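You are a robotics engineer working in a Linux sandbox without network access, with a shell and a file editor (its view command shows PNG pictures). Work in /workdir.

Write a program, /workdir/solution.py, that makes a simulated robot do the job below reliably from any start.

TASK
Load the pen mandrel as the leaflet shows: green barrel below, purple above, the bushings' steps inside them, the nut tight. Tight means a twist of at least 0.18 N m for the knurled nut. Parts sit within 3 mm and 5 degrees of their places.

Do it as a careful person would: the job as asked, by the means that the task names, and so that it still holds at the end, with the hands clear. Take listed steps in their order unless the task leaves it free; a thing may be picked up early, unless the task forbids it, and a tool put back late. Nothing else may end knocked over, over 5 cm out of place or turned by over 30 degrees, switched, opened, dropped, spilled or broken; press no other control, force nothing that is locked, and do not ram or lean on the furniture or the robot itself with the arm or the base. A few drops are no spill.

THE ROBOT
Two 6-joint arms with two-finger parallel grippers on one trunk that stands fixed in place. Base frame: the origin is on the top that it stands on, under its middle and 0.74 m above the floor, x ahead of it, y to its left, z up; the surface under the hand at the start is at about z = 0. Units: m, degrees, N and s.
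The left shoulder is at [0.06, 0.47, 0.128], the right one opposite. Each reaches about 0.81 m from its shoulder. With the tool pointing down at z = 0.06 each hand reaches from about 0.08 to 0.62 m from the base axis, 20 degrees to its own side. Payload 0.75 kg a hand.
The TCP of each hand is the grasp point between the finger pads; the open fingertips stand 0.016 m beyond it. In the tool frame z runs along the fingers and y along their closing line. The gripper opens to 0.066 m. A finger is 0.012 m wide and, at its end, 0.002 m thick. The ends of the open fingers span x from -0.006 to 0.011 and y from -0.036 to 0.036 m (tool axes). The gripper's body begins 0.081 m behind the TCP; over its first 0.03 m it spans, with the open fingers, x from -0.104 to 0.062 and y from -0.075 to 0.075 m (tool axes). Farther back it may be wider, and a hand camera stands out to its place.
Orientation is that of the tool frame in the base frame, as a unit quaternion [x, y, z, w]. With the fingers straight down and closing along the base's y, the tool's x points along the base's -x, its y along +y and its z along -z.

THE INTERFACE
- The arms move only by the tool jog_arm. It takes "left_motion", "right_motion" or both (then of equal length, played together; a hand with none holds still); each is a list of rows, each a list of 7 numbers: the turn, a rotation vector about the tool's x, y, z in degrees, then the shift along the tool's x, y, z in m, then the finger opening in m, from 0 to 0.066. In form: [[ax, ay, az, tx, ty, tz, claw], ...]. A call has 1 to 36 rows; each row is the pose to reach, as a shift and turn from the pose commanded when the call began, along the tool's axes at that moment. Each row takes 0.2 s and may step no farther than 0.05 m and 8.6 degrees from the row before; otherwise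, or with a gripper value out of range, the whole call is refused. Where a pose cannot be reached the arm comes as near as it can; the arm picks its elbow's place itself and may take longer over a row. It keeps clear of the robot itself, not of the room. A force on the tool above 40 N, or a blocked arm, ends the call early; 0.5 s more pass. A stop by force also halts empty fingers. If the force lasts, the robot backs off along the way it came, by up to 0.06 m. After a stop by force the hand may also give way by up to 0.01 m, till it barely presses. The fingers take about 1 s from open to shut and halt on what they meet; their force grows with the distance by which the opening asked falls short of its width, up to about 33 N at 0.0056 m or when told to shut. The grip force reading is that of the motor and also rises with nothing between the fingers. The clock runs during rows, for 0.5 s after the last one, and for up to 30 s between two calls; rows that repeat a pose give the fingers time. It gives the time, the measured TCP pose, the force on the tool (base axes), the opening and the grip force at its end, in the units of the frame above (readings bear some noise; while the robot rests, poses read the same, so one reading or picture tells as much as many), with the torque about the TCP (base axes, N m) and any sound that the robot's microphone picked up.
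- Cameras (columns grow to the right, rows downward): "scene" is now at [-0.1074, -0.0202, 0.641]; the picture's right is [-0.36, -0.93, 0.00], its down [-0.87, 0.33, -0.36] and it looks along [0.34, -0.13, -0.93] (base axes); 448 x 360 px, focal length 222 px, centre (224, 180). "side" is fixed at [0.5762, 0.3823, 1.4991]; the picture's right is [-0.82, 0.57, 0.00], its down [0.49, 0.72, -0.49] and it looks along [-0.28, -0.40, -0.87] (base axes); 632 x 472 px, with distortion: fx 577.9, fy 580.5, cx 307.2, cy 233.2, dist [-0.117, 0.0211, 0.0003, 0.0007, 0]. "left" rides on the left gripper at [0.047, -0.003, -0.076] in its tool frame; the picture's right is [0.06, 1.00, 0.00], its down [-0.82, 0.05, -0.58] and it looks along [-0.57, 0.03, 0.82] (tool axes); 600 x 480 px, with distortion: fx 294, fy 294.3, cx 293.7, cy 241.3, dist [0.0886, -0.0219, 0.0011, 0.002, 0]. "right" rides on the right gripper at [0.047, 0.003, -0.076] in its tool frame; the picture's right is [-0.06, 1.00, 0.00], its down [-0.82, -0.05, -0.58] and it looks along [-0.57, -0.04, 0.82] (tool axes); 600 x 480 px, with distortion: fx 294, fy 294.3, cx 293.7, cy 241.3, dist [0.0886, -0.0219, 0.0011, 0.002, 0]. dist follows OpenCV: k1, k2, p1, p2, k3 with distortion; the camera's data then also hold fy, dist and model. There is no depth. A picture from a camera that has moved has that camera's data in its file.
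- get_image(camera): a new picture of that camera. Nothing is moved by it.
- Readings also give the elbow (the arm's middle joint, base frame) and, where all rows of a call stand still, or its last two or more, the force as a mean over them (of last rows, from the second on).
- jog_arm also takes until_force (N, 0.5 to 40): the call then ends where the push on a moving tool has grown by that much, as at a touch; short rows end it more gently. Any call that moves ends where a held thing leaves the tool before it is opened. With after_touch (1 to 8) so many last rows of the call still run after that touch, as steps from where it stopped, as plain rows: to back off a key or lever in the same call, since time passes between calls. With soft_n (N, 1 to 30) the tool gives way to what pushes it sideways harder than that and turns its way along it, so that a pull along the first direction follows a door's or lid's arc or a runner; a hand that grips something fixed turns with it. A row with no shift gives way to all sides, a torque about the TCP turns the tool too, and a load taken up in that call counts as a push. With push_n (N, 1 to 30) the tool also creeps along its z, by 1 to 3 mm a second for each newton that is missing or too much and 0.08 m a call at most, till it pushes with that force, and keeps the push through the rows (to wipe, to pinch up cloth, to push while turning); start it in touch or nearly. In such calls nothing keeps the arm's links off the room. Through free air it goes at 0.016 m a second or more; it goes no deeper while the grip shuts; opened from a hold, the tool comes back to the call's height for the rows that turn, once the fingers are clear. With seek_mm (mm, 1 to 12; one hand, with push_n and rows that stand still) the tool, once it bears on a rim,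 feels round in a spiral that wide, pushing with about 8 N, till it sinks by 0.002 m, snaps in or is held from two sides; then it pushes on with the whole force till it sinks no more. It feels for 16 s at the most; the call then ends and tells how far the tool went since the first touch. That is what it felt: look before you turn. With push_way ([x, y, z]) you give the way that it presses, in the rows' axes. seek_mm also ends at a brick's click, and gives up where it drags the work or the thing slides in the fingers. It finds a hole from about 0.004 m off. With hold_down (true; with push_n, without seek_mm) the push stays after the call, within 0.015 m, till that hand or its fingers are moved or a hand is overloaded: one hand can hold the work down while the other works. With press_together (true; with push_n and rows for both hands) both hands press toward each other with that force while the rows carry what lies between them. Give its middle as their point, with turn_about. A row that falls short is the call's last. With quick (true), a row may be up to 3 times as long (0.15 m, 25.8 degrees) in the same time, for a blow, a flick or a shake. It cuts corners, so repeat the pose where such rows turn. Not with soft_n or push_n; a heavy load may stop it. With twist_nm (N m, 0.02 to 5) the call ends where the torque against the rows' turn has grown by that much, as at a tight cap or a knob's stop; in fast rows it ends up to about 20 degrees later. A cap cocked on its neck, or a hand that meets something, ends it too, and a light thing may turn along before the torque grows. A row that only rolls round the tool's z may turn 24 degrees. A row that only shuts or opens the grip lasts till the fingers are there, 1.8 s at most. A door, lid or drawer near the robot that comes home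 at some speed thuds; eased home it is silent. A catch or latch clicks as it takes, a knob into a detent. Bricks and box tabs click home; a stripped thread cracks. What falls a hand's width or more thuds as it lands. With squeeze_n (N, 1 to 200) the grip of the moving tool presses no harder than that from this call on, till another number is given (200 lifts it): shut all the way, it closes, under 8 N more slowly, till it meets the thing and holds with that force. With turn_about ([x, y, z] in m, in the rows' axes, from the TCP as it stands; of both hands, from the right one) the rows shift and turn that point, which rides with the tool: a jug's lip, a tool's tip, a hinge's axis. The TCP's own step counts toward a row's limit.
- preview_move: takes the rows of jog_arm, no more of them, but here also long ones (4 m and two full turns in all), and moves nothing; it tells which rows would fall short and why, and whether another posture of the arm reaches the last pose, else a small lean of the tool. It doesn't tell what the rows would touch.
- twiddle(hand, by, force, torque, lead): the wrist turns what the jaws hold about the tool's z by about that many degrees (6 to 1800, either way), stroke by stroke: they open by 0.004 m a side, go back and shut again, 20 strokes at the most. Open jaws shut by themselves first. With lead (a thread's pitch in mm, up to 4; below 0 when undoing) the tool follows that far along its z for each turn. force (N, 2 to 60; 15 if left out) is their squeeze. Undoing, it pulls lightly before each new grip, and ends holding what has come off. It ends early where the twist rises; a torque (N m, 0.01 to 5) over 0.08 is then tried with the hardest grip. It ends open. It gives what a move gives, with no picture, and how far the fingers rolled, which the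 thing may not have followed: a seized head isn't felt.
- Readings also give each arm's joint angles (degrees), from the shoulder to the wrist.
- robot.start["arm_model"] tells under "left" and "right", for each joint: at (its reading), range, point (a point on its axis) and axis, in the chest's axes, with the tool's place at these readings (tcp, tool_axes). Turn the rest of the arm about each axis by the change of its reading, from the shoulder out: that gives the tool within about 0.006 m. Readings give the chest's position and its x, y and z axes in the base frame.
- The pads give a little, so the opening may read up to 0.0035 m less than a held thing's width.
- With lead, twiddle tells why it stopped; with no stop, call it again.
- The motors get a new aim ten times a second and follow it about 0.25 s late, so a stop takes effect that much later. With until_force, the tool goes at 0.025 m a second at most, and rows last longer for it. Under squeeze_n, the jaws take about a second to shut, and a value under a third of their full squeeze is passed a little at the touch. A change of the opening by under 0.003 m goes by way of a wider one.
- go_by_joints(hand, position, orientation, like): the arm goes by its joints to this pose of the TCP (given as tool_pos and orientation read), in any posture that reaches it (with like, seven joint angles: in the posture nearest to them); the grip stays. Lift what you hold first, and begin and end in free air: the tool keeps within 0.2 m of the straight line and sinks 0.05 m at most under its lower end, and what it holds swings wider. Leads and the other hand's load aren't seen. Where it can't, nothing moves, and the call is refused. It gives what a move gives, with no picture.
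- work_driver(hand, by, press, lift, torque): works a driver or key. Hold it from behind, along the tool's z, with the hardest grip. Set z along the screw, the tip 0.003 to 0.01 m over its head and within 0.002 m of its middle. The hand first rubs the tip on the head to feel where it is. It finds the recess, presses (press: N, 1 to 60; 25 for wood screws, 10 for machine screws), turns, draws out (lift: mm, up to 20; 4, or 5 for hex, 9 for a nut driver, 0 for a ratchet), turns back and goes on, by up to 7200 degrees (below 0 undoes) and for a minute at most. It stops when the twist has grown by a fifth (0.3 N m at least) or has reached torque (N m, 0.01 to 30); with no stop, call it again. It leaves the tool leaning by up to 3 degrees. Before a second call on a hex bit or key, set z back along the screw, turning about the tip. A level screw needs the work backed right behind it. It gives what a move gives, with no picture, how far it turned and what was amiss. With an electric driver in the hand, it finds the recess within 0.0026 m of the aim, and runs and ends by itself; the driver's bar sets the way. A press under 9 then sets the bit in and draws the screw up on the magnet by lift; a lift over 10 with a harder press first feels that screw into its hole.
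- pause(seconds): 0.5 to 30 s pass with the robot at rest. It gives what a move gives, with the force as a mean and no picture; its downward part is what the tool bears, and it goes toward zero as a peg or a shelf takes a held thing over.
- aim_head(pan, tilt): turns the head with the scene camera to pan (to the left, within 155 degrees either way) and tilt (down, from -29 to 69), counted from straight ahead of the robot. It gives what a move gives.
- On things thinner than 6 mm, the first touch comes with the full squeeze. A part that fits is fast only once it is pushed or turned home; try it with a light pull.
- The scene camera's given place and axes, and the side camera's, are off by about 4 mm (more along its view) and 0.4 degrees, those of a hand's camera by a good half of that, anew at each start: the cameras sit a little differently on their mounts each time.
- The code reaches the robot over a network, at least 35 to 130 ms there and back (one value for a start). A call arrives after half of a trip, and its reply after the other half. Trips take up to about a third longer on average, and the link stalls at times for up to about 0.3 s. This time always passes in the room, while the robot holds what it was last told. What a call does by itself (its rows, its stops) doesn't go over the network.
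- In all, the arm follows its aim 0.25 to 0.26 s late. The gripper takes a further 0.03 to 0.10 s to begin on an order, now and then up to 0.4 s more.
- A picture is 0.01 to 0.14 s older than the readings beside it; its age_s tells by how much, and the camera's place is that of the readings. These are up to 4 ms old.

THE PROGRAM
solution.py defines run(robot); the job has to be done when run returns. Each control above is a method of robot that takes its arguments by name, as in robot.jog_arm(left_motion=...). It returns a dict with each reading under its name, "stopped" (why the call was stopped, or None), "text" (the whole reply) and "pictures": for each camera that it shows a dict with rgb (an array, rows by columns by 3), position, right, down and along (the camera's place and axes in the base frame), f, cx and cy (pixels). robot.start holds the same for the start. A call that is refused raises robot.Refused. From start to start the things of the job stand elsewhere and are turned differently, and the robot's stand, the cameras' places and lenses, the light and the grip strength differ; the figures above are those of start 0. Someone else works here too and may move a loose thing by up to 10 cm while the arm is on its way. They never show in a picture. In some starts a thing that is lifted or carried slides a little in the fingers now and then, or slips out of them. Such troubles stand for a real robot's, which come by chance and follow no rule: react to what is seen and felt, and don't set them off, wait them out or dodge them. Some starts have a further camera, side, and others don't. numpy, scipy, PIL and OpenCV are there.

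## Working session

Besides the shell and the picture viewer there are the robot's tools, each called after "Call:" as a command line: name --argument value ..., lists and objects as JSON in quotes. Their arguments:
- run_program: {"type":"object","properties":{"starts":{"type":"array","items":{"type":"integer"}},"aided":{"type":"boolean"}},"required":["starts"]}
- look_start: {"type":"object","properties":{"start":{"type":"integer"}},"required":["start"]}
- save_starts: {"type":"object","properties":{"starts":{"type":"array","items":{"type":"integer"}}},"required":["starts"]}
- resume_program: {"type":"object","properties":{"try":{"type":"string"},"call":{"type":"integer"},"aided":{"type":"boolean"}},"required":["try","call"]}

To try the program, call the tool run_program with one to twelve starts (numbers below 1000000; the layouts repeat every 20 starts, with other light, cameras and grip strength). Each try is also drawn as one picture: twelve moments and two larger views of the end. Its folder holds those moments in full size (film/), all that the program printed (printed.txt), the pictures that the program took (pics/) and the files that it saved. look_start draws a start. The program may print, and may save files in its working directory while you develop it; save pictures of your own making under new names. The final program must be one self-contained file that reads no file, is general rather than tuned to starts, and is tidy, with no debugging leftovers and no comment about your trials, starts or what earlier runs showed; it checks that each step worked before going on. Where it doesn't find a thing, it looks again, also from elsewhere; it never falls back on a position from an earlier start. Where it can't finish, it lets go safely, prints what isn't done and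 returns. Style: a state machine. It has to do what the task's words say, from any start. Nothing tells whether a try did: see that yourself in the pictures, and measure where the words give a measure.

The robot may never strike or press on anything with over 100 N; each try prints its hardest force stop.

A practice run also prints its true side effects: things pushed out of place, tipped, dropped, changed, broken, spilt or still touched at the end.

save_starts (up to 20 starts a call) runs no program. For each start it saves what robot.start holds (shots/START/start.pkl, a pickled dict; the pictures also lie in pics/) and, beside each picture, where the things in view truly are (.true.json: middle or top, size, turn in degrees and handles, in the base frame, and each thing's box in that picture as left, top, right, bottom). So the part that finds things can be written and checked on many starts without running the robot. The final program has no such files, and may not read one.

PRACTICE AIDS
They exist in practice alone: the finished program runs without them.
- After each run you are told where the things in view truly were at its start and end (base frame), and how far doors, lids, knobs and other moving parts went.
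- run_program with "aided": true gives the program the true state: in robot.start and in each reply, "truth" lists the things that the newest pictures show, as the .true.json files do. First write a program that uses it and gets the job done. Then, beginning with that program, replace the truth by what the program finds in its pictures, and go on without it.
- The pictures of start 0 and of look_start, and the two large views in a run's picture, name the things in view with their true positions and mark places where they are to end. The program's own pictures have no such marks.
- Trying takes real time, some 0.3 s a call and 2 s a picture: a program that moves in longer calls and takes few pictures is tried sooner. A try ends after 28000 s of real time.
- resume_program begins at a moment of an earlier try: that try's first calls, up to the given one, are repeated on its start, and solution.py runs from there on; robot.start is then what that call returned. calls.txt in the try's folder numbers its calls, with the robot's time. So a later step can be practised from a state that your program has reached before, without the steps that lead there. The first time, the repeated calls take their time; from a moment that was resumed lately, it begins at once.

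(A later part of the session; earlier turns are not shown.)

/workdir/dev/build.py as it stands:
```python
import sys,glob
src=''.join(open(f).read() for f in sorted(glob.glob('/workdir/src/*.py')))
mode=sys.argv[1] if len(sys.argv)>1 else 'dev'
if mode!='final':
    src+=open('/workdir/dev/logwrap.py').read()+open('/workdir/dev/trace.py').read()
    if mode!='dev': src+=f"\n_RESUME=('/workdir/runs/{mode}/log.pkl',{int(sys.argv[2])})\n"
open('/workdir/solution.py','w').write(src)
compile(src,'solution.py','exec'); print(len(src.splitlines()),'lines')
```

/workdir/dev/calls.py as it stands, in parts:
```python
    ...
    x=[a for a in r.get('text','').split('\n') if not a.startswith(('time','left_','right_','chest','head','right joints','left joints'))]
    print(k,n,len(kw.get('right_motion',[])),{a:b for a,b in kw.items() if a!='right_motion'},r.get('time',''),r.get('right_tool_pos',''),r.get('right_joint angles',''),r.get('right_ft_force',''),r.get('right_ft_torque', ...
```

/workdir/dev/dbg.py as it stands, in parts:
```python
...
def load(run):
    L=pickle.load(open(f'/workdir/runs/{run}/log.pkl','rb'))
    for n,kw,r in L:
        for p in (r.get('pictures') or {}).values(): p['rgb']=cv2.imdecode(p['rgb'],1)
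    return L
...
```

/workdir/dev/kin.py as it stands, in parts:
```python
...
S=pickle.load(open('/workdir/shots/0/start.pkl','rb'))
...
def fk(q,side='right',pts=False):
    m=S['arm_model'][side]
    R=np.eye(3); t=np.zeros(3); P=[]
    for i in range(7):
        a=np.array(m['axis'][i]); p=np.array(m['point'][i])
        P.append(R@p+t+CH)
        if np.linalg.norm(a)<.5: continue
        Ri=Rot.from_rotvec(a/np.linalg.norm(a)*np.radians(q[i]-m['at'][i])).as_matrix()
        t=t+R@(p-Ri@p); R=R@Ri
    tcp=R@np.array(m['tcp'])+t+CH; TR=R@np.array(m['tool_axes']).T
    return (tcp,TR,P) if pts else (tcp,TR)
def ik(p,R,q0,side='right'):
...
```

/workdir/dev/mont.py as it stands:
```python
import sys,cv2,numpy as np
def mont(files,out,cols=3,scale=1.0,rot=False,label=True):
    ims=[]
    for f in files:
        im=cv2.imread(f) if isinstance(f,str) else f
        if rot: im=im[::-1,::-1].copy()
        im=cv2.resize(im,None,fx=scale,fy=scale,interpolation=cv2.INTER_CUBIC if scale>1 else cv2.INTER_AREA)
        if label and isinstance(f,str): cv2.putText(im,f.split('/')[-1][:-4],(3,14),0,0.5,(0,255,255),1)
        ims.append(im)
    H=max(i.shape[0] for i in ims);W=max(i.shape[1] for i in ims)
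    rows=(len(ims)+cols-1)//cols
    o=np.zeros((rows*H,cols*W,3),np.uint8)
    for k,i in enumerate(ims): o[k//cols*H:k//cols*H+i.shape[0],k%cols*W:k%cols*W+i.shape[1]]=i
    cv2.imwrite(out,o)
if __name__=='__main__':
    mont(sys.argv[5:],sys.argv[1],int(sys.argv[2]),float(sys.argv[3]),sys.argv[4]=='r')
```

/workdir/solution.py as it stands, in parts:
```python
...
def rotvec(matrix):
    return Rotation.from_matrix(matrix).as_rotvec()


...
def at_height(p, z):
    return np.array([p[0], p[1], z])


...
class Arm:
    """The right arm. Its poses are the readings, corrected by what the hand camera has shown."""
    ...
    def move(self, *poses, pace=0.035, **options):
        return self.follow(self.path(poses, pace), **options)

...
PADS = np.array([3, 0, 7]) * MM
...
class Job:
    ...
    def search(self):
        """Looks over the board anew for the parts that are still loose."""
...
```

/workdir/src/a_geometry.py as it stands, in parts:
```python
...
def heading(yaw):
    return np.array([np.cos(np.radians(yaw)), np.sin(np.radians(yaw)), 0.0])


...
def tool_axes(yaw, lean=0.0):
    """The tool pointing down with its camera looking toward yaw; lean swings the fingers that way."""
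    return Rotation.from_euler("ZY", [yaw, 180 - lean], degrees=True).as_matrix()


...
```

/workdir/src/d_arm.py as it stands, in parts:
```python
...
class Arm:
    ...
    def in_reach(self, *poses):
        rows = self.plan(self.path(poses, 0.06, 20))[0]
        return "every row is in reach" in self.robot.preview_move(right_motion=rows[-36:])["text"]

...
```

View /workdir/runs/009_start1/film.png

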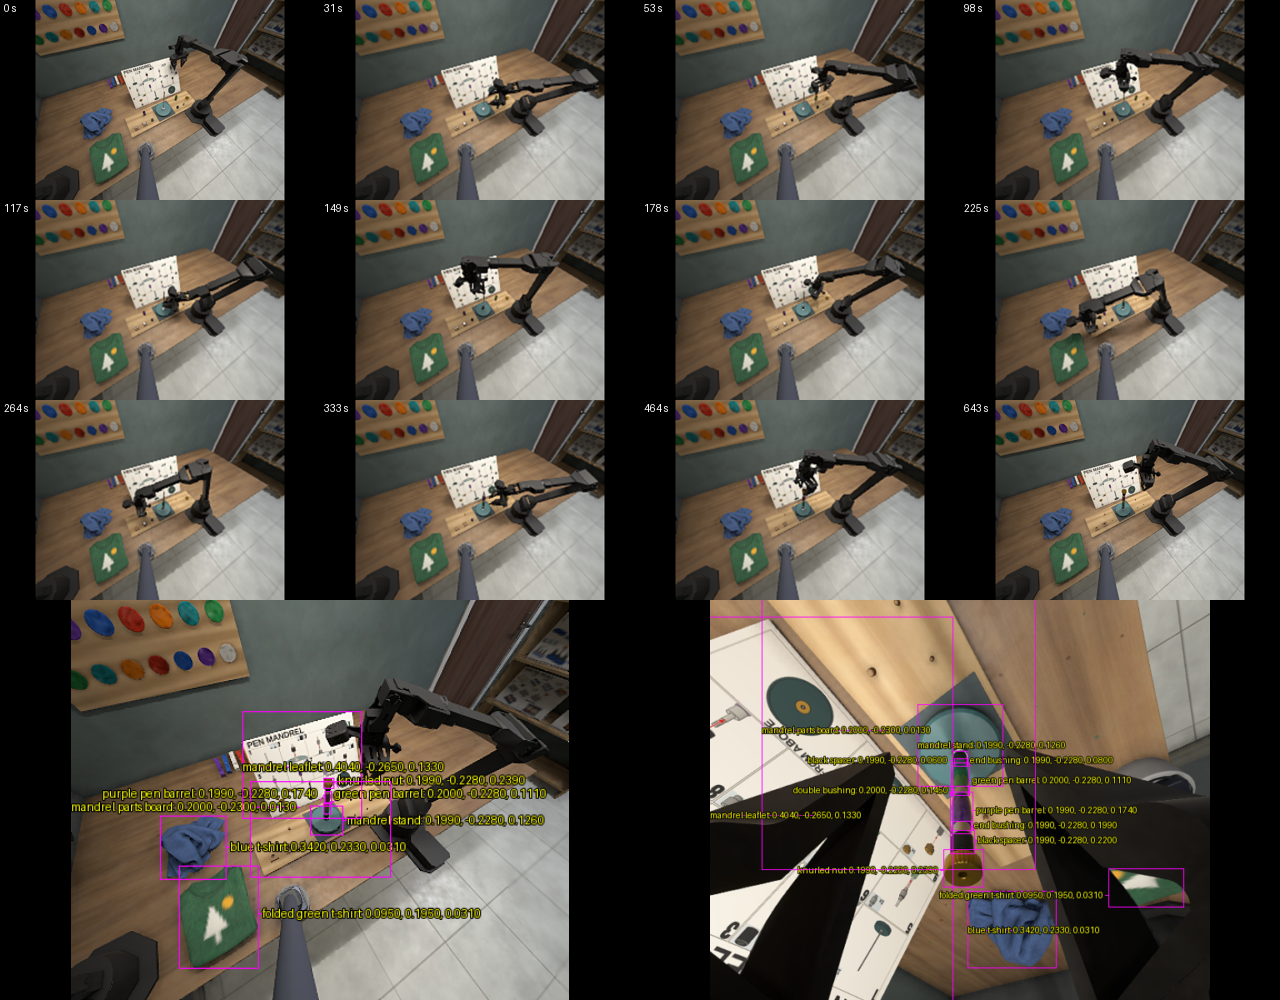

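```bash
cd /workdir/dev && python - <<'E'
from dbg import *
import kin
print(kin.S['arm_model']['right'])
for run in ['009_start1','009_start2']:
    L=load(run)
    for k,(n,kw,r) in enumerate(L):
        if n=='preview_move' and 54<=k<=80: print(run,k,len(kw['right_motion']),r['text'][:400].replace('\n',' | '))
for r in (.105,.116,.126):
    for lean in (0,-10,-20,-30,-40):
        p=np.array([.06,-.47,.033])+r*heading(34)
        q,e=kin.ik(p,tool_axes(34,lean),[34,-10,0,140,0,60,0]); print(r,lean,q.round(1),round(e,2))
E
```

```text
{'at': [0.14, -3.77, 0.0, 99.13, -0.13, 85.47, 0.14], 'range': [[-175.0, 175.0], [-104.0, 70.0], [0.0, 0.0], [2.0, 178.0], [-175.0, 175.0], [-105.0, 126.0], [-175.0, 175.0]], 'point': [[0.06, -0.47, -0.048], [0.06, -0.47, 0.0], [0.06, -0.47, 0.0], [0.0997, -0.4699, 0.3033], [0.2988, -0.4694, 0.2846], [0.3984, -0.4692, 0.2753], [0.3969, -0.4694, 0.1706]], 'axis': [[0.0, 0.0, 1.0], [-0.0024, 1.0, 0.0], [0.0, 0.0, 0.0], [-0.0024, 1.0, 0.0], [0.9956, 0.0024, -0.0934], [-0.0026, 1.0, -0.0023], [-0.0144, -0.0023, -0.9999]], 'slides': [False, False, False, False, False, False, False], 'tcp': [0.3956, -0.4697, 0.0756], 'tool_axes': [[-0.9999, 0.0008, 0.0136], [0.0007, 1.0, -0.0023], [-0.0136, -0.0023, -0.9999]]}
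009_start1 55 12 right hand would fall short: row 12 (row 12: the arm would meet the robot's body; short by 0.041 m and 0.0 degrees; no clear posture reaches the last pose from here; it does with the tool turned by [-7.0, 13.0, 0.0] degrees about the base axes)
009_start1 56 12 right hand would fall short: row 11, 12 (row 11: the arm would meet the robot's body; short by 0.014 m and 0.0 degrees; no clear posture reaches the last pose from here; it does with the tool turned by [-30.0, 1.0, 1.0] degrees about the base axes)
009_start1 57 13 right hand would fall short: row 12, 13 (row 12: the arm would meet the robot's body; short by 0.027 m and 0.0 degrees; no clear posture reaches the last pose from here)
009_start1 58 14 right hand would fall short: row 13, 14 (row 13: the arm would meet the robot's body; short by 0.027 m and 0.0 degrees; no clear posture reaches the last pose from here)
009_start1 59 13 right hand would fall short: row 12, 13 (row 12: the arm would meet the robot's body; short by 0.027 m and 0.0 degrees; no clear posture reaches the last pose from here)
009_start1 60 12 right hand would fall short: row 11, 12 (row 11: the arm would meet the robot's body; short by 0.026 m and 0.0 degrees; no clear posture reaches the last pose from here)
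009_start1 61 13 right hand would fall short: row 13 (row 13: the arm would meet the robot's body; short by 0.01 m and 0.0 degrees; no clear posture reaches the last pose from here; it does with the tool turned by [-14.0, 4.0, 2.0] degrees about the base axes)
009_start1 62 12 right hand would fall short: row 11, 12 (row 11: the arm would meet the robot's body; short by 0.023 m and 0.0 degrees; no clear posture reaches the last pose from here; it does with the tool turned by [-15.0, 0.0, 2.0] degrees about the base axes)
009_start1 63 13 right hand would fall short: row 12, 13 (row 12: the arm would meet the robot's body; short by 0.026 m and 0.0 degrees; no clear posture reaches the last pose from here)
009_start1 64 13 right hand would fall short: row 12, 13 (row 12: the arm would meet the robot's body; short by 0.026 m and 0.0 degrees; no clear posture reaches the last pose from here)
009_start1 65 13 right hand would fall short: row 12, 13 (row 12: the arm would meet the robot's body; short by 0.027 m and 0.0 degrees; no clear posture reaches the last pose from here)
009_start1 66 16 right hand would fall short: row 15, 16 (row 15: the arm would meet the robot's body; short by 0.027 m and 0.0 degrees; no clear posture reaches the last pose from here)
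009_start1 67 12 right hand would fall short: row 11, 12 (row 11: the arm would meet the robot's body; short by 0.027 m and 0.0 degrees; no clear posture reaches the last pose from here)
009_start1 68 13 right hand would fall short: row 12, 13 (row 12: the arm would meet the robot's body; short by 0.026 m and 0.0 degrees; no clear posture reaches the last pose from here)
009_start1 69 13 every row is in reach
009_start2 59 12 right hand would fall short: row 12 (row 12: the arm would meet the robot's body; short by 0.041 m and 1.0 degrees; no clear posture reaches the last pose from here; it does with the tool turned by [-8.0, 13.0, 1.0] degrees about the base axes)
009_start2 60 12 right hand would fall short: row 11, 12 (row 11: the arm would meet the robot's body; short by 0.007 m and 0.0 degrees; no clear posture reaches the last pose from here; it does with the tool turned by [-30.0, -1.0, 1.0] degrees about the base axes)
009_start2 61 13 right hand would fall short: row 12, 13 (row 12: the arm would meet the robot's body; short by 0.028 m and 0.0 degrees; no clear posture reaches the last pose from here)
009_start2 62 14 right hand would fall short: row 13, 14 (row 13: the arm would meet the robot's body; short by 0.028 m and 0.0 degrees; no clear posture reaches the last pose from here)
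009_start2 63 13 right hand would fall short: row 12, 13 (row 12: the arm would meet the robot's body; short by 0.028 m and 0.0 degrees; no clear posture reaches the last pose from here)
009_start2 64 12 right hand would fall short: row 11, 12 (row 11: the arm would meet the robot's body; short by 0.025 m and 0.0 degrees; no clear posture reaches the last pose from here)
009_start2 65 13 right hand would fall short: row 13 (row 13: the arm would meet the robot's body; short by 0.013 m and 0.0 degrees; no clear posture reaches the last pose from here; it does with the tool turned by [-14.0, 4.0, 2.0] degrees about the base axes)
009_start2 66 12 right hand would fall short: row 11, 12 (row 11: the arm would meet the robot's body; short by 0.014 m and 0.0 degrees; no clear posture reaches the last pose from here; it does with the tool turned by [-11.0, 10.0, 1.0] degrees about the base axes)
009_start2 67 13 right hand would fall short: row 12, 13 (row 12: the arm would meet the robot's body; short by 0.027 m and 0.0 degrees; no clear posture reaches the last pose from here)
009_start2 68 13 right hand would fall short: row 12, 13 (row 12: the arm would meet the robot's body; short by 0.025 m and 0.0 degrees; no clear posture reaches the last pose from here)
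009_start2 69 13 right hand would fall short: row 12, 13 (row 12: the arm would meet the robot's body; short by 0.027 m and 0.0 degrees; no clear posture reaches the last pose from here)
009_start2 70 16 right hand would fall short: row 15, 16 (row 15: the arm would meet the robot's body; short by 0.027 m and 0.0 degrees; no clear posture reaches the last pose from here)
009_start2 71 12 right hand would fall short: row 11, 12 (row 11: the arm would meet the robot's body; short by 0.027 m and 0.0 degrees; no clear posture reaches the last pose from here)
009_start2 72 13 right hand would fall short: row 12, 13 (row 12: the arm would meet the robot's body; short by 0.027 m and 0.0 degrees; no clear posture reaches the last pose from here)
009_start2 73 13 right hand would fall short: row 13 (row 13: the arm would meet the robot's body; short by 0.044 m and 1.0 degrees; another posture of the arm reaches the last pose)
009_start2 74 15 right hand would fall short: row 14, 15 (row 14: the arm would meet the robot's body; short by 0.028 m and 0.0 degrees; no clear posture reaches the last pose from here)
009_start2 75 13 right hand would fall short: row 12, 13 (row 12: the arm would meet the robot's body; short by 0.028 m and 0.0 degrees; no clear posture reaches the last pose from here)
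009_start2 76 14 right hand would fall short: row 13, 14 (row 13: the arm would meet the robot's body; short by 0.027 m and 0.0 degrees; no clear posture reaches the last pose from here)
009_start2 77 13 right hand would fall short: row 12, 13 (row 12: the arm would meet the robot's body; short by 0.024 m and 0.0 degrees; no clear posture reaches the last pose from here)
009_start2 78 12 right hand would fall short: row 11, 12 (row 11: the arm would meet the robot's body; short by 0.026 m and 0.0 degrees; no clear posture reaches the last pose from here)
009_start2 79 14 right hand would fall short: row 13, 14 (row 13: the arm would meet the robot's body; short by 0.028 m and 0.0 degrees; no clear posture reaches the last pose from here)
009_start2 80 16 right hand would fall short: row 15, 16 (row 15: the arm would meet the robot's body; short by 0.027 m and 0.0 degrees; no clear posture reaches the last pose from here)
0.105 0 [ 34.  -39.7   0.  162.9  -0.   56.8  -0. ] 0.0
0.105 -10 [ 34.  -28.8   0.  158.1   0.   60.7  -0. ] 0.0
0.105 -20 [ 34.  -18.8   0.  153.4   0.   65.4  -0. ] 0.0
0.105 -30 [ 34.   -9.4   0.  148.8   0.   70.6  -0. ] 0.0
0.105 -40 [ 34.   -0.5   0.  144.5   0.   76.   -0. ] 0.0
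0.116 0 [ 34.  -36.2   0.  161.4  -0.   54.9  -0. ] 0.0
0.116 -10 [ 34.  -26.    0.  156.3   0.   59.7  -0. ] 0.0
0.116 -20 [ 34.  -16.4   0.  151.4   0.   65.   -0. ] 0.0
0.116 -30 [ 34.   -7.4   0.  146.7   0.   70.7  -0. ] 0.0
0.116 -40 [ 34.    1.2   0.  142.3   0.   76.6  -0. ] 0.0
0.126 0 [ 34.  -33.2   0.  159.9  -0.   53.4  -0. ] 0.0
0.126 -10 [ 34.  -23.5   0.  154.7   0.   58.9  -0. ] 0.0
0.126 -20 [ 34.  -14.4   0.  149.6   0.   64.8  -0. ] 0.0
0.126 -30 [ 34.   -5.7   0.  144.8   0.   71.   -0. ] 0.0
0.126 -40 [ 34.    2.7   0.  140.2   0.   77.2  -0. ] 0.0
```

```bash
cd /workdir && cat runs/010_start6/printed.txt | cut -c1-300 | tail -70; tail -45 solution.py
```

```text
[0] t=None find_mandrel black spacer
[0] t=None survey black spacer
      cal [0.57] [-0.2 -0.1  1.2  1.3  1. ]
      cal [0.8  0.88] [-0.  -0.5  1.8  2.7  1.2]
      cal [0.91 0.91 0.89] [-0.5 -0.1  2.1  2.8  1.6]
      cal [0.92 0.91 0.92 0.9 ] [-0.9  0.2  1.7  2.7  4.2]
      cal [0.92 0.91 0.92 0.9  0.69] [-1.   0.2  1.7  2.7  4. ]
      cal [0.92 0.91 0.92 0.88 0.73 0.86] [-1.1  0.4  1.7  2.6  4. ]
      cal [0.88 0.91 0.86 0.68 0.67 0.79 0.63] [-0.5 -0.1  1.8  2.6  4.1]
      cal [0.86 0.92 0.85 0.67 0.66 0.68 0.65 0.44] [-0.4 -0.1  1.8  2.7  4.2]
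      scene Scene(board=array([ 0.1919, -0.2275,  0.016 ]), yaw=np.float64(90.56682949693374), foot=array([ 0.1915, -0.2277,  0.016 ]))
       [ 0.1936 -0.4589  0.014 ] {'knurled nut': 0.77}
       [ 0.1575 -0.3985  0.014 ] {'lower end bushing': 0.76, 'upper end bushing': 0.66, 'double bushing': 0.63, 'black spacer': 0.44}
       [ 0.228  -0.3673  0.014 ] {'green barrel': 0.75}
       [ 0.1571 -0.3388  0.014 ] {'black spacer': 0.74, 'upper end bushing': 0.47, 'lower end bushing': 0.46, 'double bushing': 0.44}
       [ 0.1538 -0.057   0.016 ] {'upper end bushing': 0.71, 'double bushing': 0.61, 'lower end bushing': 0.5, 'black spacer': 0.47}
       [ 0.1546 -0.1176  0.014 ] {'black spacer': 0.71, 'lower end bushing': 0.42, 'upper end bushing': 0.4, 'double bushing': 0.36}
       [ 0.2256 -0.0863  0.014 ] {'purple barrel': 0.7}
       [0.1539 0.0046 0.016 ] {'double bushing': 0.62, 'upper end bushing': 0.57, 'lower end bushing': 0.51, 'black spacer': 0.45}
[25] t=55.4 choose black spacer
[25] t=55.4 approach black spacer
      posture yaw 68 lean 0
      locate black spacer 0.62 by [0.5 1.8 0.4]
      locate upper end bushing 0.35 by [-3.5 -3.3  0.1]
      locate lower end bushing 0.37 by [ 5.3  6.5 -0. ]
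      locate double bushing 0.35 by [-1.   1.1  0.1]
[30] t=81.6 pick_up black spacer
      locate black spacer 0.59 by [-0.1 -0.   0.3]
      settle True [ 0.2  0.1 -0.2 -0.2 -0.3 -0.7]
   [34] {'squeeze_n': 200} p [ 0.1582 -0.3345  0.0345] f [-0.7 -3.7 11.4] w 0.0179 
[35] t=88.5 carry black spacer
      held 0.65 foot by [ 1.1  0.  -1.9] axis [0.2 0. ] -> [2.  0.2]
      rod [ 0.2 -0.2 -0.   0.1  0.4 -0.7] agr 0.85
      truth: [ 0.2  -0.23] yaw -90.0 black spacer [4.0, 0.0] z[0.274, 0.294] t1
[37] t=91.7 thread black spacer
      settle True [-0.  -0.1  0.   0.3  0.3  0.4]
   [44] {'until_force': 12} p [ 0.1928 -0.2239  0.2389] f [1.3 4.4 4.2] w 0.0176 
      down_to 0.2203 left 0.9
[44] t=100.2 lower black spacer
[44] t=100.2 lean_back black spacer
   [45] {'until_force': 12} p [ 0.1931 -0.2237  0.1916] f [-1.9 -2.5  6.2] w 0.0175 
      down_to 0.1753 left -1.5
   [46] {'squeeze_n': 4} p [ 0.1931 -0.2233  0.1897] f [-0.7  0.1  3.6] w 0.018 
   [50] {'squeeze_n': 200} p [ 0.1907 -0.229   0.1932] f [-3.2 -6.5 -4. ] w 0.0174 
   [51] {'until_force': 12} p [ 0.1856 -0.2262  0.1043] f [  6.9   9.3 -10.1] w 0.0174 ["stopped in row 20 (right hand): the force on the tool changed by as much as was asked; the commanded pose now lies on the row's line, as far along as the tool got"]
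      down_to 0.0777 left 8.2
[51] t=116.7 let_go black spacer
[53] t=119.3 check black spacer
the mandrel is not where it was
=====
same [ 61.8 -56.1 157.9  -3.4  26.8  -2.5] [ 0.31 -0.1  -0.11] [-0.7 -0.1 -1.2] 0.84 [-0.2  1.2 -5.7] [0.17, -0.16, 0.01]
+8 [ 70.3 -56.1 157.7  -3.7  26.5  -2.5] [ 0.31 -0.07 -0.01] [-1.  -0.  -1.1] 0.86 [ 1.5  2.4 -2.9] [0.23, -0.06, 0.03]
back [ 63.3 -56.3 157.5  -5.7  27.5   0.3] [ 0.36 -0.03 -0.05] [-1.  -0.1 -1.1] 0.85 [-1.8 -3.4 -3.5] [0.04, 0.04, -0.05]
-8 [ 53.2 -56.2 158.   -0.8  26.2  -5.7] [ 0.41 -0.02 -0.09] [-0.3 -0.1 -0.9] 0.82 [-1.9  0.3  4.8] [-0.19, 0.05, 0.02]
back [ 61.6 -56.  157.4  -2.5  26.7  -3.8] [ 0.39 -0.07 -0.07] [-0.7 -0.1 -1. ] 0.82 [-1.2 -2.  -4.1] [0.2, -0.03, 0.02]
over [ 61.8 -13.9  93.4  -1.9  99.   -3.9] [ 0.35 -0.19  0.08] [-1.6 -2.6 -0.1] 0.84 [-2.7 -5.1 -5.9] [0.2, -0.04, 0.01]
side [ 63.9 -55.4 157.8  -7.4  26.2   2.1] [ 0.31 -0.09 -0.02] [-0.9 -0.1 -1.5] 0.83 [-0.8 -0.5  4.3] [-0.23, 0.03, -0.05]
wag3 [ 69.8 -55.7 157.2 -20.2  28.4  16.9] [ 0.25 -0.04 -0.1 ] [-0.4 -0.4 -2.1] 0.87 [ 1.9  0.7 -3.8] [0.22, -0.01, 0.09]
wag-3 [ 55.1 -56.1 157.4  12.5  27.2 -22. ] [ 0.37 -0.24 -0.05] [-0.2 -0.  -0.8] 0.85 [-0.2 -0.6  1.7] [0.15, -0.15, -0.04]
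low [ 60.4 -51.8 164.1   2.   17.   -8.3] [0.33 0.02 0.  ] [-1.3  0.8 -0.1] 0.73 [ 0.  -0.4  4.3] [-0.1, 0.1, -0.01]
0.116 -30 ........
0.116 -15 ........
0.116 0 ........
0.116 15 ........
0.116 30 ........
0.126 -30 ........
0.126 -15 ........
0.126 0 ..+++++.
0.126 15 ........
0.126 30 ........
_wrap(Job,'sight_rod',_rod)
def _rise(r,job,pic,i):
    print('      rise',ORDER[i].name,None if r is None else round(r*1e3,1))
    so=job.stack(i+1)[-1]
    if i==job.loaded: _ov('rise',pic,[shifted(so.edges(pic.eye),[0,0,r or 0]),job.scene.stand_edges(pic.eye,job.stack(i+1))],so.middle)
_wrap(Job,'rise',_rise)
def _found(r,pics,scene,kinds):
    print('      scene',scene)
    for p in r: print('      ',p.likeliest.foot,{k.name:round(float(m),2) for k,m in p.merit.items()})
_wrap(globals(),'find_parts',_found)
_wrap(globals(),'calibrate',lambda sc,arm,s0,pics: print('      cal',np.round([p.agreement(sc.edges(p.eye)) for p in pics],2),np.degrees(arm.errors[:5]).round(1)))
_wrap(Job,'down_to',lambda r,job,foot,**k: print('      down_to %.4f left %.1f'%(foot[2],r*1e3)))
_wrap(Job,'posture',lambda r,job: print('      posture yaw %.0f lean %.0f'%(bearing(-r[:,0]),np.degrees(np.arcsin(-r[2,0])))))

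_RESUME=('/workdir/runs/009_start6/log.pkl',55)
_jobs=[]; _wrap(Job,'__init__',lambda r,j,*a:_jobs.append(j))
_run0=_run
def _run(robot):
    _run0(robot); job=_jobs[0]; A=job.arm; sc=job.scene
    print('=====')
    def m(tag):
        p=A.picture(); e0,a0=p.eye,p.axes
        align(p,sc.edges,np.r_[np.full(3,np.radians(1.5)),np.full(3,.005)])
        tcp=e0+a0@A.view.T@(-A.eye); tcp2=p.eye+p.axes@A.view.T@(-A.eye)
        print(tag,np.degrees(A.reading[0]).round(1),np.degrees(rotvec(p.axes@a0.T)).round(2),((tcp2-tcp)*1e3).round(1),round(p.agreement(sc.edges(p.eye)),2),A.force,A.reply['right_ft_torque'])
    S=job.beside_rod(.16)
    def sw(pose,d): R=turn([0,0,np.radians(d)]); return A.shoulder+R@(pose[0]-A.shoulder),R@pose[1]
    m('same')
    A.move(sw(S,8)); m('+8'); A.move(S); m('back')
    A.move(sw(S,-8)); m('-8'); A.move(S); m('back')
    job.go(job.over_rod()); m('over')
    job.go(S); m('side')
    for y in (3,-3):
        A.move((S[0],S[1]@turn([np.radians(y),0,0]))); m('wag%d'%y)
    A.move((at_height(S[0],.12),S[1])); m('low')
    job.go(job.over_rod(-40,.05))
    q0=A.reading
    e=A.errors.copy(); A.errors=e*0
    for r in (.116,.126):
      for swing in (-30,-15,0,15,30):
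        o=''
        for lean in (0,-5,-10,-15,-20,-25,-30,-40):
            R=tool_axes(34+swing,lean); p=at_height(A.shoulder+heading(34)*r,.026)-R@PADS
            o+='+' if A.in_reach((p+.15*UP,R),(p,R)) else '.'
        print(r,swing,o)
```

```bash
cd /workdir && cat > /tmp/tail.py <<'E'

import re
def run(robot):
    A=Arm(robot)
    S=A.shoulder
    A.move((np.array([.36,-.42,.22]),tool_axes(10)),(at_height(S+heading(34)*.17,.13),tool_axes(34,-10)))
    p0,R0=A.reading[1:]
    def scan(z,swing,lean,claw,b=34):
        R=tool_axes(b+swing,lean); rs=np.arange(.160,.091,-.002)
        poses=[(at_height(S+heading(b)*.17,.1),R)]+[(at_height(S+heading(b)*r,z)-R@PADS,R) for r in rs]
        rows=[[*np.degrees(rotvec(R0.T@Q)),*((p-p0)@R0),claw] for p,Q in poses]
        t=robot.preview_move(right_motion=np.array(rows).tolist())['text']
        m=re.search(r'fall short: row (\d+)',t)
        if not m: return '  ok'
        k=int(m.group(1))
        return '%4d'%round(rs[k-3]*1e3) + ('' if 'body' in t else '*') if k>2 else '   X'
    leans=(0,-5,-10,-15,-20,-25,-30,-35,-40,-50)
    for claw in (.045,.024,.066):
        print('claw',claw,leans)
        for swing in ((-90,-60,-45,-30,-20,-10,-5,0,5,10,20,30,45,60,90) if claw==.045 else (-30,-10,0,10,30)):
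            print('%4d'%swing,' '.join(scan(.027,swing,l,claw) for l in leans),flush=True)
    print('z')
    for z in (.02,.024,.028,.032,.036,.04,.05,.06,.08):
        print(z,' '.join(scan(z,0,l,.045) for l in leans),flush=True)
    print('bearing')
    for b in (0,10,20,28,31,34,37,40,50,60):
        print(b,' '.join(scan(.027,0,l,.045,b) for l in (0,-10,-20,-30)),flush=True)
E
python dev/build.py final && cat /tmp/tail.py >> solution.py
```

```text
1288 lines
```

Call:
run_program --starts '[2]'

```text
start 2: the program ran to its end; ended at 28 s after 381 calls; force stops 0; side effects: none; picture: runs/011_start2/film.png
truly, at the start (base frame, m): green pen barrel middle [0.235, -0.37, 0.041], turned 90.0 degrees; purple pen barrel middle [0.235, -0.09, 0.036], turned 90.0 degrees; knurled nut middle [0.2, -0.46, 0.023], turned -90.0 degrees; mandrel leaflet middle [0.419, -0.326, 0.133], turned -93.0 degrees; blue t-shirt middle [0.342, 0.233, 0.031]; mandrel stand middle [0.2, -0.23, 0.126], turned -90.0 degrees; mandrel parts board middle [0.2, -0.23, 0.013], turned -90.0 degrees; folded green t-shirt middle [0.095, 0.195, 0.031], turned -89.0 degrees
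truly, at the end (base frame, m): end bushing middle [0.165, -0.4, 0.025], turned 90.0 degrees; green pen barrel middle [0.235, -0.37, 0.041], turned 90.0 degrees; purple pen barrel middle [0.235, -0.09, 0.036], turned 90.0 degrees; black spacer middle [0.165, -0.34, 0.024], turned 90.0 degrees; knurled nut middle [0.2, -0.46, 0.023], turned -90.0 degrees; mandrel stand middle [0.2, -0.23, 0.126], turned -90.0 degrees; mandrel parts board middle [0.2, -0.23, 0.013], turned -90.0 degrees; mandrel leaflet middle [0.419, -0.326, 0.133], turned -93.0 degrees; blue t-shirt middle [0.342, 0.233, 0.031]; folded green t-shirt middle [0.095, 0.195, 0.031], turned -89.0 degrees
claw 0.045 (0, -5, -10, -15, -20, -25, -30, -35, -40, -50)
 -90    X    X    X    X    X    X    X    X    X    X
 -60    X    X    X    X    X    X  156  150  150  150
 -45    X    X  160  154  148  144  144  144  142  142
 -30  156  150  142  138  134  134  134  134  132  132
 -20  146  140  134  128  126  126  126  126  126  126
 -10  138  132  126  120  120  120  120  120  120  118
  -5  134  128  122  118  116  116  118  116  116  116
   0  128  122  118  114  114  114  114  114  112  112
   5  130  124  120  116  116  116  114  116  114  114
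  10  136  130  124  118  118  118  118  118  118  118
  20  144  138  132  126  126  126  126  124  124  124
  30  154  148  140  134  132  132  132  132  132  130
  45    X    X  158  152  146  142  142  142  142  140
  60    X    X    X    X    X  158  154  150  150  148
  90    X    X    X    X    X    X    X    X    X    X
claw 0.024 (0, -5, -10, -15, -20, -25, -30, -35, -40, -50)
 -30  156  150  142  138  134  134  134  134  132  132
 -10  138  132  126  120  120  120  120  120  120  118
   0  128  122  118  114  114  114  114  114  112  112
  10  136  130  124  118  118  118  118  118  118  118
  30  154  148  140  134  132  132  132  132  132  130
claw 0.066 (0, -5, -10, -15, -20, -25, -30, -35, -40, -50)
 -30  156  150  142  138  134  134  134  134  132  132
 -10  138  132  126  120  120  120  120  120  120  118
   0  128  122  118  114  114  114  114  114  112  112
  10  136  130  124  118  118  118  118  118  118  118
  30  154  148  140  134  132  132  132  132  132  130
z
0.02  130  124  118  114  112  112  110  108  108  106
0.024  128  124  118  114  112  112  112  110  110  110
0.028  128  122  116  114  114  114  114  114  114  114
0.032  126  120  116  114  114  114  116  116  116  118
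0.036  122  118  116  116  116  116  118  118  118  120
0.04  120  118  116  116  118  118  118  118  118  120
0.05  120  116  116  116  118  118  118  118  118  120
0.06  118  116  116  116  118  118  118  118  118  120
0.08  116  116  116  118  118  118  118  118  120  120
bearing
0  134  124  116  116
10  132  122  116  116
20  132  120  116  116
28  128  118  114  114
31  128  116  114  114
34  128  118  114  114
37  130  118  114  114
40  130  120  116  116
50  132  122  116  116
60  132  120  116  114
```

```bash
cd /workdir
sed -n 236,250p runs/009_start1/calls.txt | cut -c1-300; cat > solution.py <<'E'
import numpy as np
def tr(robot):
    r=robot.get_image(camera='right')
    return [(t['name'],t['centre'],t.get('yaw'),t.get('foot_top_z')) for t in r['truth'] if t['name'] in('mandrel stand','knurled nut')]
def run(robot):
    print(robot.start['text'])
    r=robot.get_image(camera='right'); print([t for t in r['truth'] if t['name'] in('mandrel stand','knurled nut')])
    def j(a,claw,n=1,**k):
        r=robot.jog_arm(right_motion=[[0,0,a*(i+1)/n,0,0,0,claw] for i in range(n)],**k)
        print(a,claw,k,r['right_joint angles'][-1],r['right_ft_torque'],r['right_ft_force'],r['right_opening'],r['right_grasp_force'],r['stopped'],[l for l in r['text'].split('\n') if 'heard' in l],tr(robot),flush=True)
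    j(-20,.04,4); j(5,.04,2); j(5,.04,2)
    j(0,0,3,squeeze_n=200)
    for i in range(12): j(1.5,0,2)
    j(0,.04,3)
E
```

```text
236 385.1 s jog_arm
237 385.9 s jog_arm
238 387.2 s jog_arm
239 463.8 s twiddle
240 527.8 s twiddle
241 593.8 s twiddle
242 631.2 s twiddle
243 632.6 s jog_arm
244 633.6 s jog_arm
245 637.5 s jog_arm
246 637.6 s get_image
247 643.0 s jog_arm
```

Call:
resume_program --try "009_start1" --call 242 --aided true

```text
start 1: the program ran to its end; ended at 373 s after 35 calls; force stops 0; side effects: none; picture: runs/012_start1/film.png
truly, at the start (base frame, m): green pen barrel middle [0.235, -0.37, 0.041], turned 90.0 degrees; purple pen barrel middle [0.235, -0.09, 0.036], turned 90.0 degrees; knurled nut middle [0.2, -0.46, 0.023], turned -90.0 degrees; mandrel leaflet middle [0.404, -0.265, 0.133], turned -93.0 degrees; blue t-shirt middle [0.342, 0.233, 0.031]; mandrel stand middle [0.2, -0.23, 0.126], turned -90.0 degrees; red t-shirt middle [0.668, -0.323, 0.031]; mandrel parts board middle [0.2, -0.23, 0.013], turned -90.0 degrees; folded green t-shirt middle [0.095, 0.195, 0.031], turned -89.0 degrees; folded green t-shirt middle [0.105, 0.199, 0.01], turned -91.0 degrees
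truly, at the end (base frame, m): green pen barrel middle [0.235, -0.37, 0.041], turned 90.0 degrees; purple pen barrel middle [0.235, -0.09, 0.036], turned 90.0 degrees; knurled nut middle [0.2, -0.46, 0.023], turned -90.0 degrees; blue t-shirt middle [0.342, 0.233, 0.031]; folded green t-shirt middle [0.095, 0.195, 0.031], turned -89.0 degrees; folded green t-shirt middle [0.105, 0.199, 0.01], turned -91.0 degrees
rolled: 0.0
strokes: 0
stopped: the jaws are shut, and hold nothing
[{'name': 'knurled nut', 'centre': [0.2, -0.46, 0.023], 'size': [0.028, 0.027, 0.018], 'yaw': -90.0, 'tilt': 0, 'foot_top_z': [0.014, 0.032]}]
-20 0.04 {} -14.9 [0.04, -0.15, 0.08] [11.7, 6.8, -5.4] 0.0402 0.0 None [] [('knurled nut', [0.2, -0.46, 0.023], -90.0, [0.014, 0.032])]
5 0.04 {} -10.3 [-0.13, 0.16, 0.0] [-1.5, -1.6, -0.5] 0.0402 0.0 None [] [('knurled nut', [0.2, -0.46, 0.023], -90.0, [0.014, 0.032])]
5 0.04 {} -5.8 [0.16, -0.18, -0.01] [8.0, 3.9, -3.1] 0.0402 0.1 None [] [('knurled nut', [0.2, -0.46, 0.023], -90.0, [0.014, 0.032])]
0 0 {'squeeze_n': 200} -5.2 [-0.16, 0.17, -0.03] [-12.1, -6.4, 3.4] 0.0002 21.9 None [] [('knurled nut', [0.2, -0.46, 0.023], -90.0, [0.014, 0.032])]
1.5 0 {} -4.2 [0.03, 0.04, -0.05] [-6.9, -4.3, 2.9] 0.0002 22.3 None [] [('knurled nut', [0.2, -0.46, 0.023], -90.0, [0.014, 0.032])]
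1.5 0 {} -2.7 [-0.05, 0.18, -0.07] [-12.6, -7.6, 5.2] 0.0002 21.8 None [] [('knurled nut', [0.2, -0.46, 0.023], -90.0, [0.014, 0.032])]
1.5 0 {} -1.2 [0.01, 0.09, -0.08] [-2.5, -1.4, 0.2] 0.0002 21.5 None [] [('knurled nut', [0.2, -0.46, 0.023], -90.0, [0.014, 0.032])]
1.5 0 {} 0.5 [0.02, -0.24, 0.01] [8.4, 4.9, -4.0] 0.0002 21.9 None [] [('knurled nut', [0.2, -0.46, 0.023], -90.0, [0.014, 0.032])]
1.5 0 {} 1.9 [0.03, 0.1, -0.07] [-2.9, -1.8, -1.6] 0.0002 22.3 None [] [('knurled nut', [0.2, -0.46, 0.023], -90.0, [0.014, 0.032])]
1.5 0 {} 3.3 [-0.1, 0.2, -0.04] [-14.4, -8.0, 7.2] 0.0002 22.2 None [] [('knurled nut', [0.2, -0.46, 0.023], -90.0, [0.014, 0.032])]
1.5 0 {} 4.7 [0.02, -0.05, -0.03] [2.6, 1.0, -0.2] 0.0002 21.6 None [] [('knurled nut', [0.2, -0.46, 0.023], -90.0, [0.014, 0.032])]
1.5 0 {} 6.4 [-0.01, 0.01, -0.01] [-1.7, -0.9, 1.4] 0.0002 21.8 None [] [('knurled nut', [0.2, -0.46, 0.023], -90.0, [0.014, 0.032])]
1.5 0 {} 7.7 [0.09, -0.13, 0.01] [6.1, 2.3, -1.4] 0.0002 22.3 None [] [('knurled nut', [0.2, -0.46, 0.023], -90.0, [0.014, 0.032])]
1.5 0 {} 9.2 [0.1, -0.14, -0.02] [4.6, 3.2, -1.9] 0.0002 22.2 None [] [('knurled nut', [0.2, -0.46, 0.023], -90.0, [0.014, 0.032])]
1.5 0 {} 10.9 [-0.12, 0.16, 0.02] [-12.0, -6.6, 4.5] 0.0002 22.1 None [] [('knurled nut', [0.2, -0.46, 0.023], -90.0, [0.014, 0.032])]
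1.5 0 {} 12.3 [0.1, -0.15, 0.03] [3.7, 2.3, -1.0] 0.0002 21.1 None [] [('knurled nut', [0.2, -0.46, 0.023], -90.0, [0.014, 0.032])]
0 0.04 {} 12.8 [0.04, -0.25, 0.03] [6.0, 2.5, -2.6] 0.0401 0.0 None [] [('knurled nut', [0.2, -0.46, 0.023], -90.0, [0.014, 0.032])]
```

View /workdir/runs/012_start1/film.png

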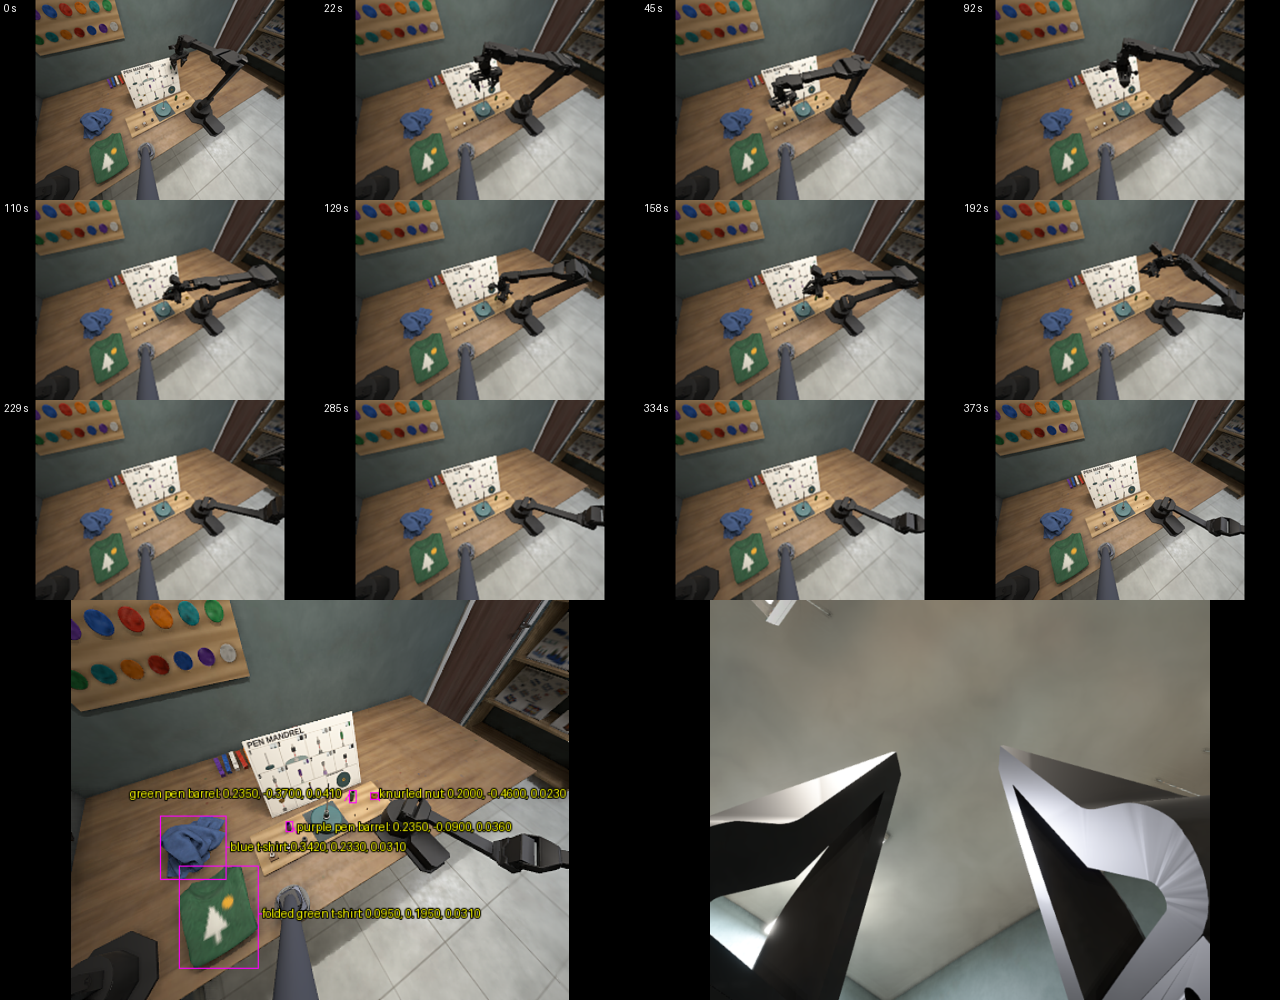

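```bash
cd /workdir && head -30 runs/012_start1/printed.txt | cut -c1-200; head -60 runs/012_start1/calls.txt | tr '\n' ';'; echo; head -60 runs/009_start1/calls.txt | tr '\n' ';'
```

```text
time: 352.0
left_tool_pos: [0.3952, 0.4704, 0.203]
left_orientation: [0.003, 1.0, 0.001, -0.006]
left_ft_force: [-0.7, 0.9, -0.1]
left_mean force: [-0.08, 0.03, 0.12]
left_ft_torque: [0.01, 0.02, -0.05]
left_opening: 0.0661
left_grasp_force: 0.0
left_joint angles: [0.0, -3.9, 0.0, 99.4, -0.1, 85.3, -0.3]
left_elbow: [0.0993, 0.4686, 0.43]
right_tool_pos: [-0.4041, -0.705, 0.4901]
right_orientation: [-0.047, 0.116, 0.287, 0.95]
right_ft_force: [0.1, 0.9, -0.7]
right_mean force: [0.24, 0.03, -1.03]
right_ft_torque: [-0.1, 0.11, 0.04]
right_opening: 0.0
right_grasp_force: 19.4
right_joint angles: [27.9, -96.2, 0.0, 34.4, 2.9, 76.0, 4.5]
right_elbow: [-0.2098, -0.6126, 0.1539]
chest position: [-0.0002, 0.0002, 0.1279]
chest axes: [[1.0, 0.0, 0.0], [0.0, 1.0, 0.0], [0.0, 0.0, 1.0]]
head pan, tilt: [-28.7, 54.6]
fingers rolled: 0.0
strokes: 0
stopped: the jaws are shut, and hold nothing
[{'name': 'knurled nut', 'centre': [0.2, -0.46, 0.023], 'size': [0.028, 0.027, 0.018], 'yaw': -90.0, 'tilt': 0, 'foot_top_z': [0.014, 0.032]}]
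-20 0.04 {} -14.9 [0.04, -0.15, 0.08] [11.7, 6.8, -5.4] 0.0402 0.0 None [] [('knurled nut', [0.2, -0.46, 0.023], -90.0, [0.014, 0.032])]
5 0.04 {} -10.3 [-0.13, 0.16, 0.0] [-1.5, -1.6, -0.5] 0.0402 0.0 None [] [('knurled nut', [0.2, -0.46, 0.023], -90.0, [0.014, 0.032])]
5 0.04 {} -5.8 [0.16, -0.18, -0.01] [8.0, 3.9, -3.1] 0.0402 0.1 None [] [('knurled nut', [0.2, -0.46, 0.023], -90.0, [0.014, 0.032])]
0 0 {'squeeze_n': 200} -5.2 [-0.16, 0.17, -0.03] [-12.1, -6.4, 3.4] 0.0002 21.9 None [] [('knurled nut', [0.2, -0.46, 0.023], -90.0, [0.014, 0.032])]
1 3.0 s get_image;2 3.5 s preview_move;3 6.1 s jog_arm;4 6.2 s get_image;5 9.8 s preview_move;6 13.1 s jog_arm;7 13.1 s get_image;8 16.4 s preview_move;9 21.9 s jog_arm;10 21.9 s get_image;11 25.8 s preview_move;12 30.5 s jog_arm;13 30.5 s get_image;14 33.2 s preview_move;15 38.5 s jog_arm;16 38.5 s get_image;17 40.6 s preview_move;18 41.8 s jog_arm;19 41.9 s get_image;20 45.2 s preview_move;21 49.4 s jog_arm;22 49.5 s get_image;23 52.9 s preview_move;24 54.0 s jog_arm;25 54.1 s get_image;26 77.5 s preview_move;27 77.6 s preview_move;28 77.7 s preview_move;29 81.9 s jog_arm;30 82.0 s get_image;31 84.3 s jog_arm;32 84.4 s get_image;33 85.4 s jog_arm;34 87.0 s jog_arm;35 88.6 s jog_arm;36 92.4 s jog_arm;37 92.5 s get_image;38 95.0 s jog_arm;39 95.8 s jog_arm;40 96.7 s jog_arm;41 97.5 s jog_arm;42 98.3 s jog_arm;43 99.9 s jog_arm;44 102.5 s jog_arm;45 103.7 s jog_arm;46 105.9 s jog_arm;47 107.9 s jog_arm;48 109.9 s jog_arm;49 111.0 s jog_arm;50 116.0 s jog_arm;51 117.8 s jog_arm;52 118.8 s jog_arm;53 119.8 s jog_arm;54 119.9 s get_image;55 121.6 s preview_move;56 121.7 s preview_move;57 121.8 s preview_move;58 122.0 s preview_move;59 122.0 s preview_move;60 122.2 s preview_move;
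1 3.0 s get_image;2 3.5 s preview_move;3 6.1 s jog_arm;4 6.2 s get_image;5 9.9 s preview_move;6 13.1 s jog_arm;7 13.2 s get_image;8 16.4 s preview_move;9 22.0 s jog_arm;10 22.1 s get_image;11 26.0 s preview_move;12 30.7 s jog_arm;13 30.8 s get_image;14 33.5 s preview_move;15 38.8 s jog_arm;16 38.9 s get_image;17 40.9 s preview_move;18 42.1 s jog_arm;19 42.2 s get_image;20 45.5 s preview_move;21 49.7 s jog_arm;22 49.8 s get_image;23 53.2 s preview_move;24 54.4 s jog_arm;25 54.5 s get_image;26 77.9 s preview_move;27 78.0 s preview_move;28 78.1 s preview_move;29 82.3 s jog_arm;30 82.4 s get_image;31 84.8 s jog_arm;32 84.8 s get_image;33 85.8 s jog_arm;34 87.7 s jog_arm;35 89.3 s jog_arm;36 93.1 s jog_arm;37 93.2 s get_image;38 95.8 s jog_arm;39 96.5 s jog_arm;40 97.3 s jog_arm;41 98.2 s jog_arm;42 99.0 s jog_arm;43 100.6 s jog_arm;44 103.2 s jog_arm;45 104.4 s jog_arm;46 106.7 s jog_arm;47 108.7 s jog_arm;48 110.7 s jog_arm;49 111.9 s jog_arm;50 116.8 s jog_arm;51 118.6 s jog_arm;52 120.0 s jog_arm;53 121.0 s jog_arm;54 121.0 s get_image;55 122.8 s preview_move;56 122.9 s preview_move;57 123.0 s preview_move;58 123.1 s preview_move;59 123.2 s preview_move;60 123.4 s preview_move;
```

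```bash
cd /workdir; ls runs/009_start1/ov*held* runs/009_start1/ov*rod*; python dev/mont.py view/m.png 4 0.75 n runs/009_start1/ov*held*.jpg runs/009_start1/ov*rod*.jpg
```

```text
runs/009_start1/ov003_held.jpg
runs/009_start1/ov004_rod.jpg
runs/009_start1/ov011_held.jpg
runs/009_start1/ov012_rod.jpg
runs/009_start1/ov016_held.jpg
runs/009_start1/ov017_rod.jpg
runs/009_start1/ov024_held.jpg
runs/009_start1/ov025_rod.jpg
runs/009_start1/ov029_held.jpg
runs/009_start1/ov030_rod.jpg
runs/009_start1/ov035_held.jpg
runs/009_start1/ov036_rod.jpg
runs/009_start1/ov040_held.jpg
runs/009_start1/ov041_rod.jpg
runs/009_start1/ov045_held.jpg
runs/009_start1/ov046_rod.jpg
```

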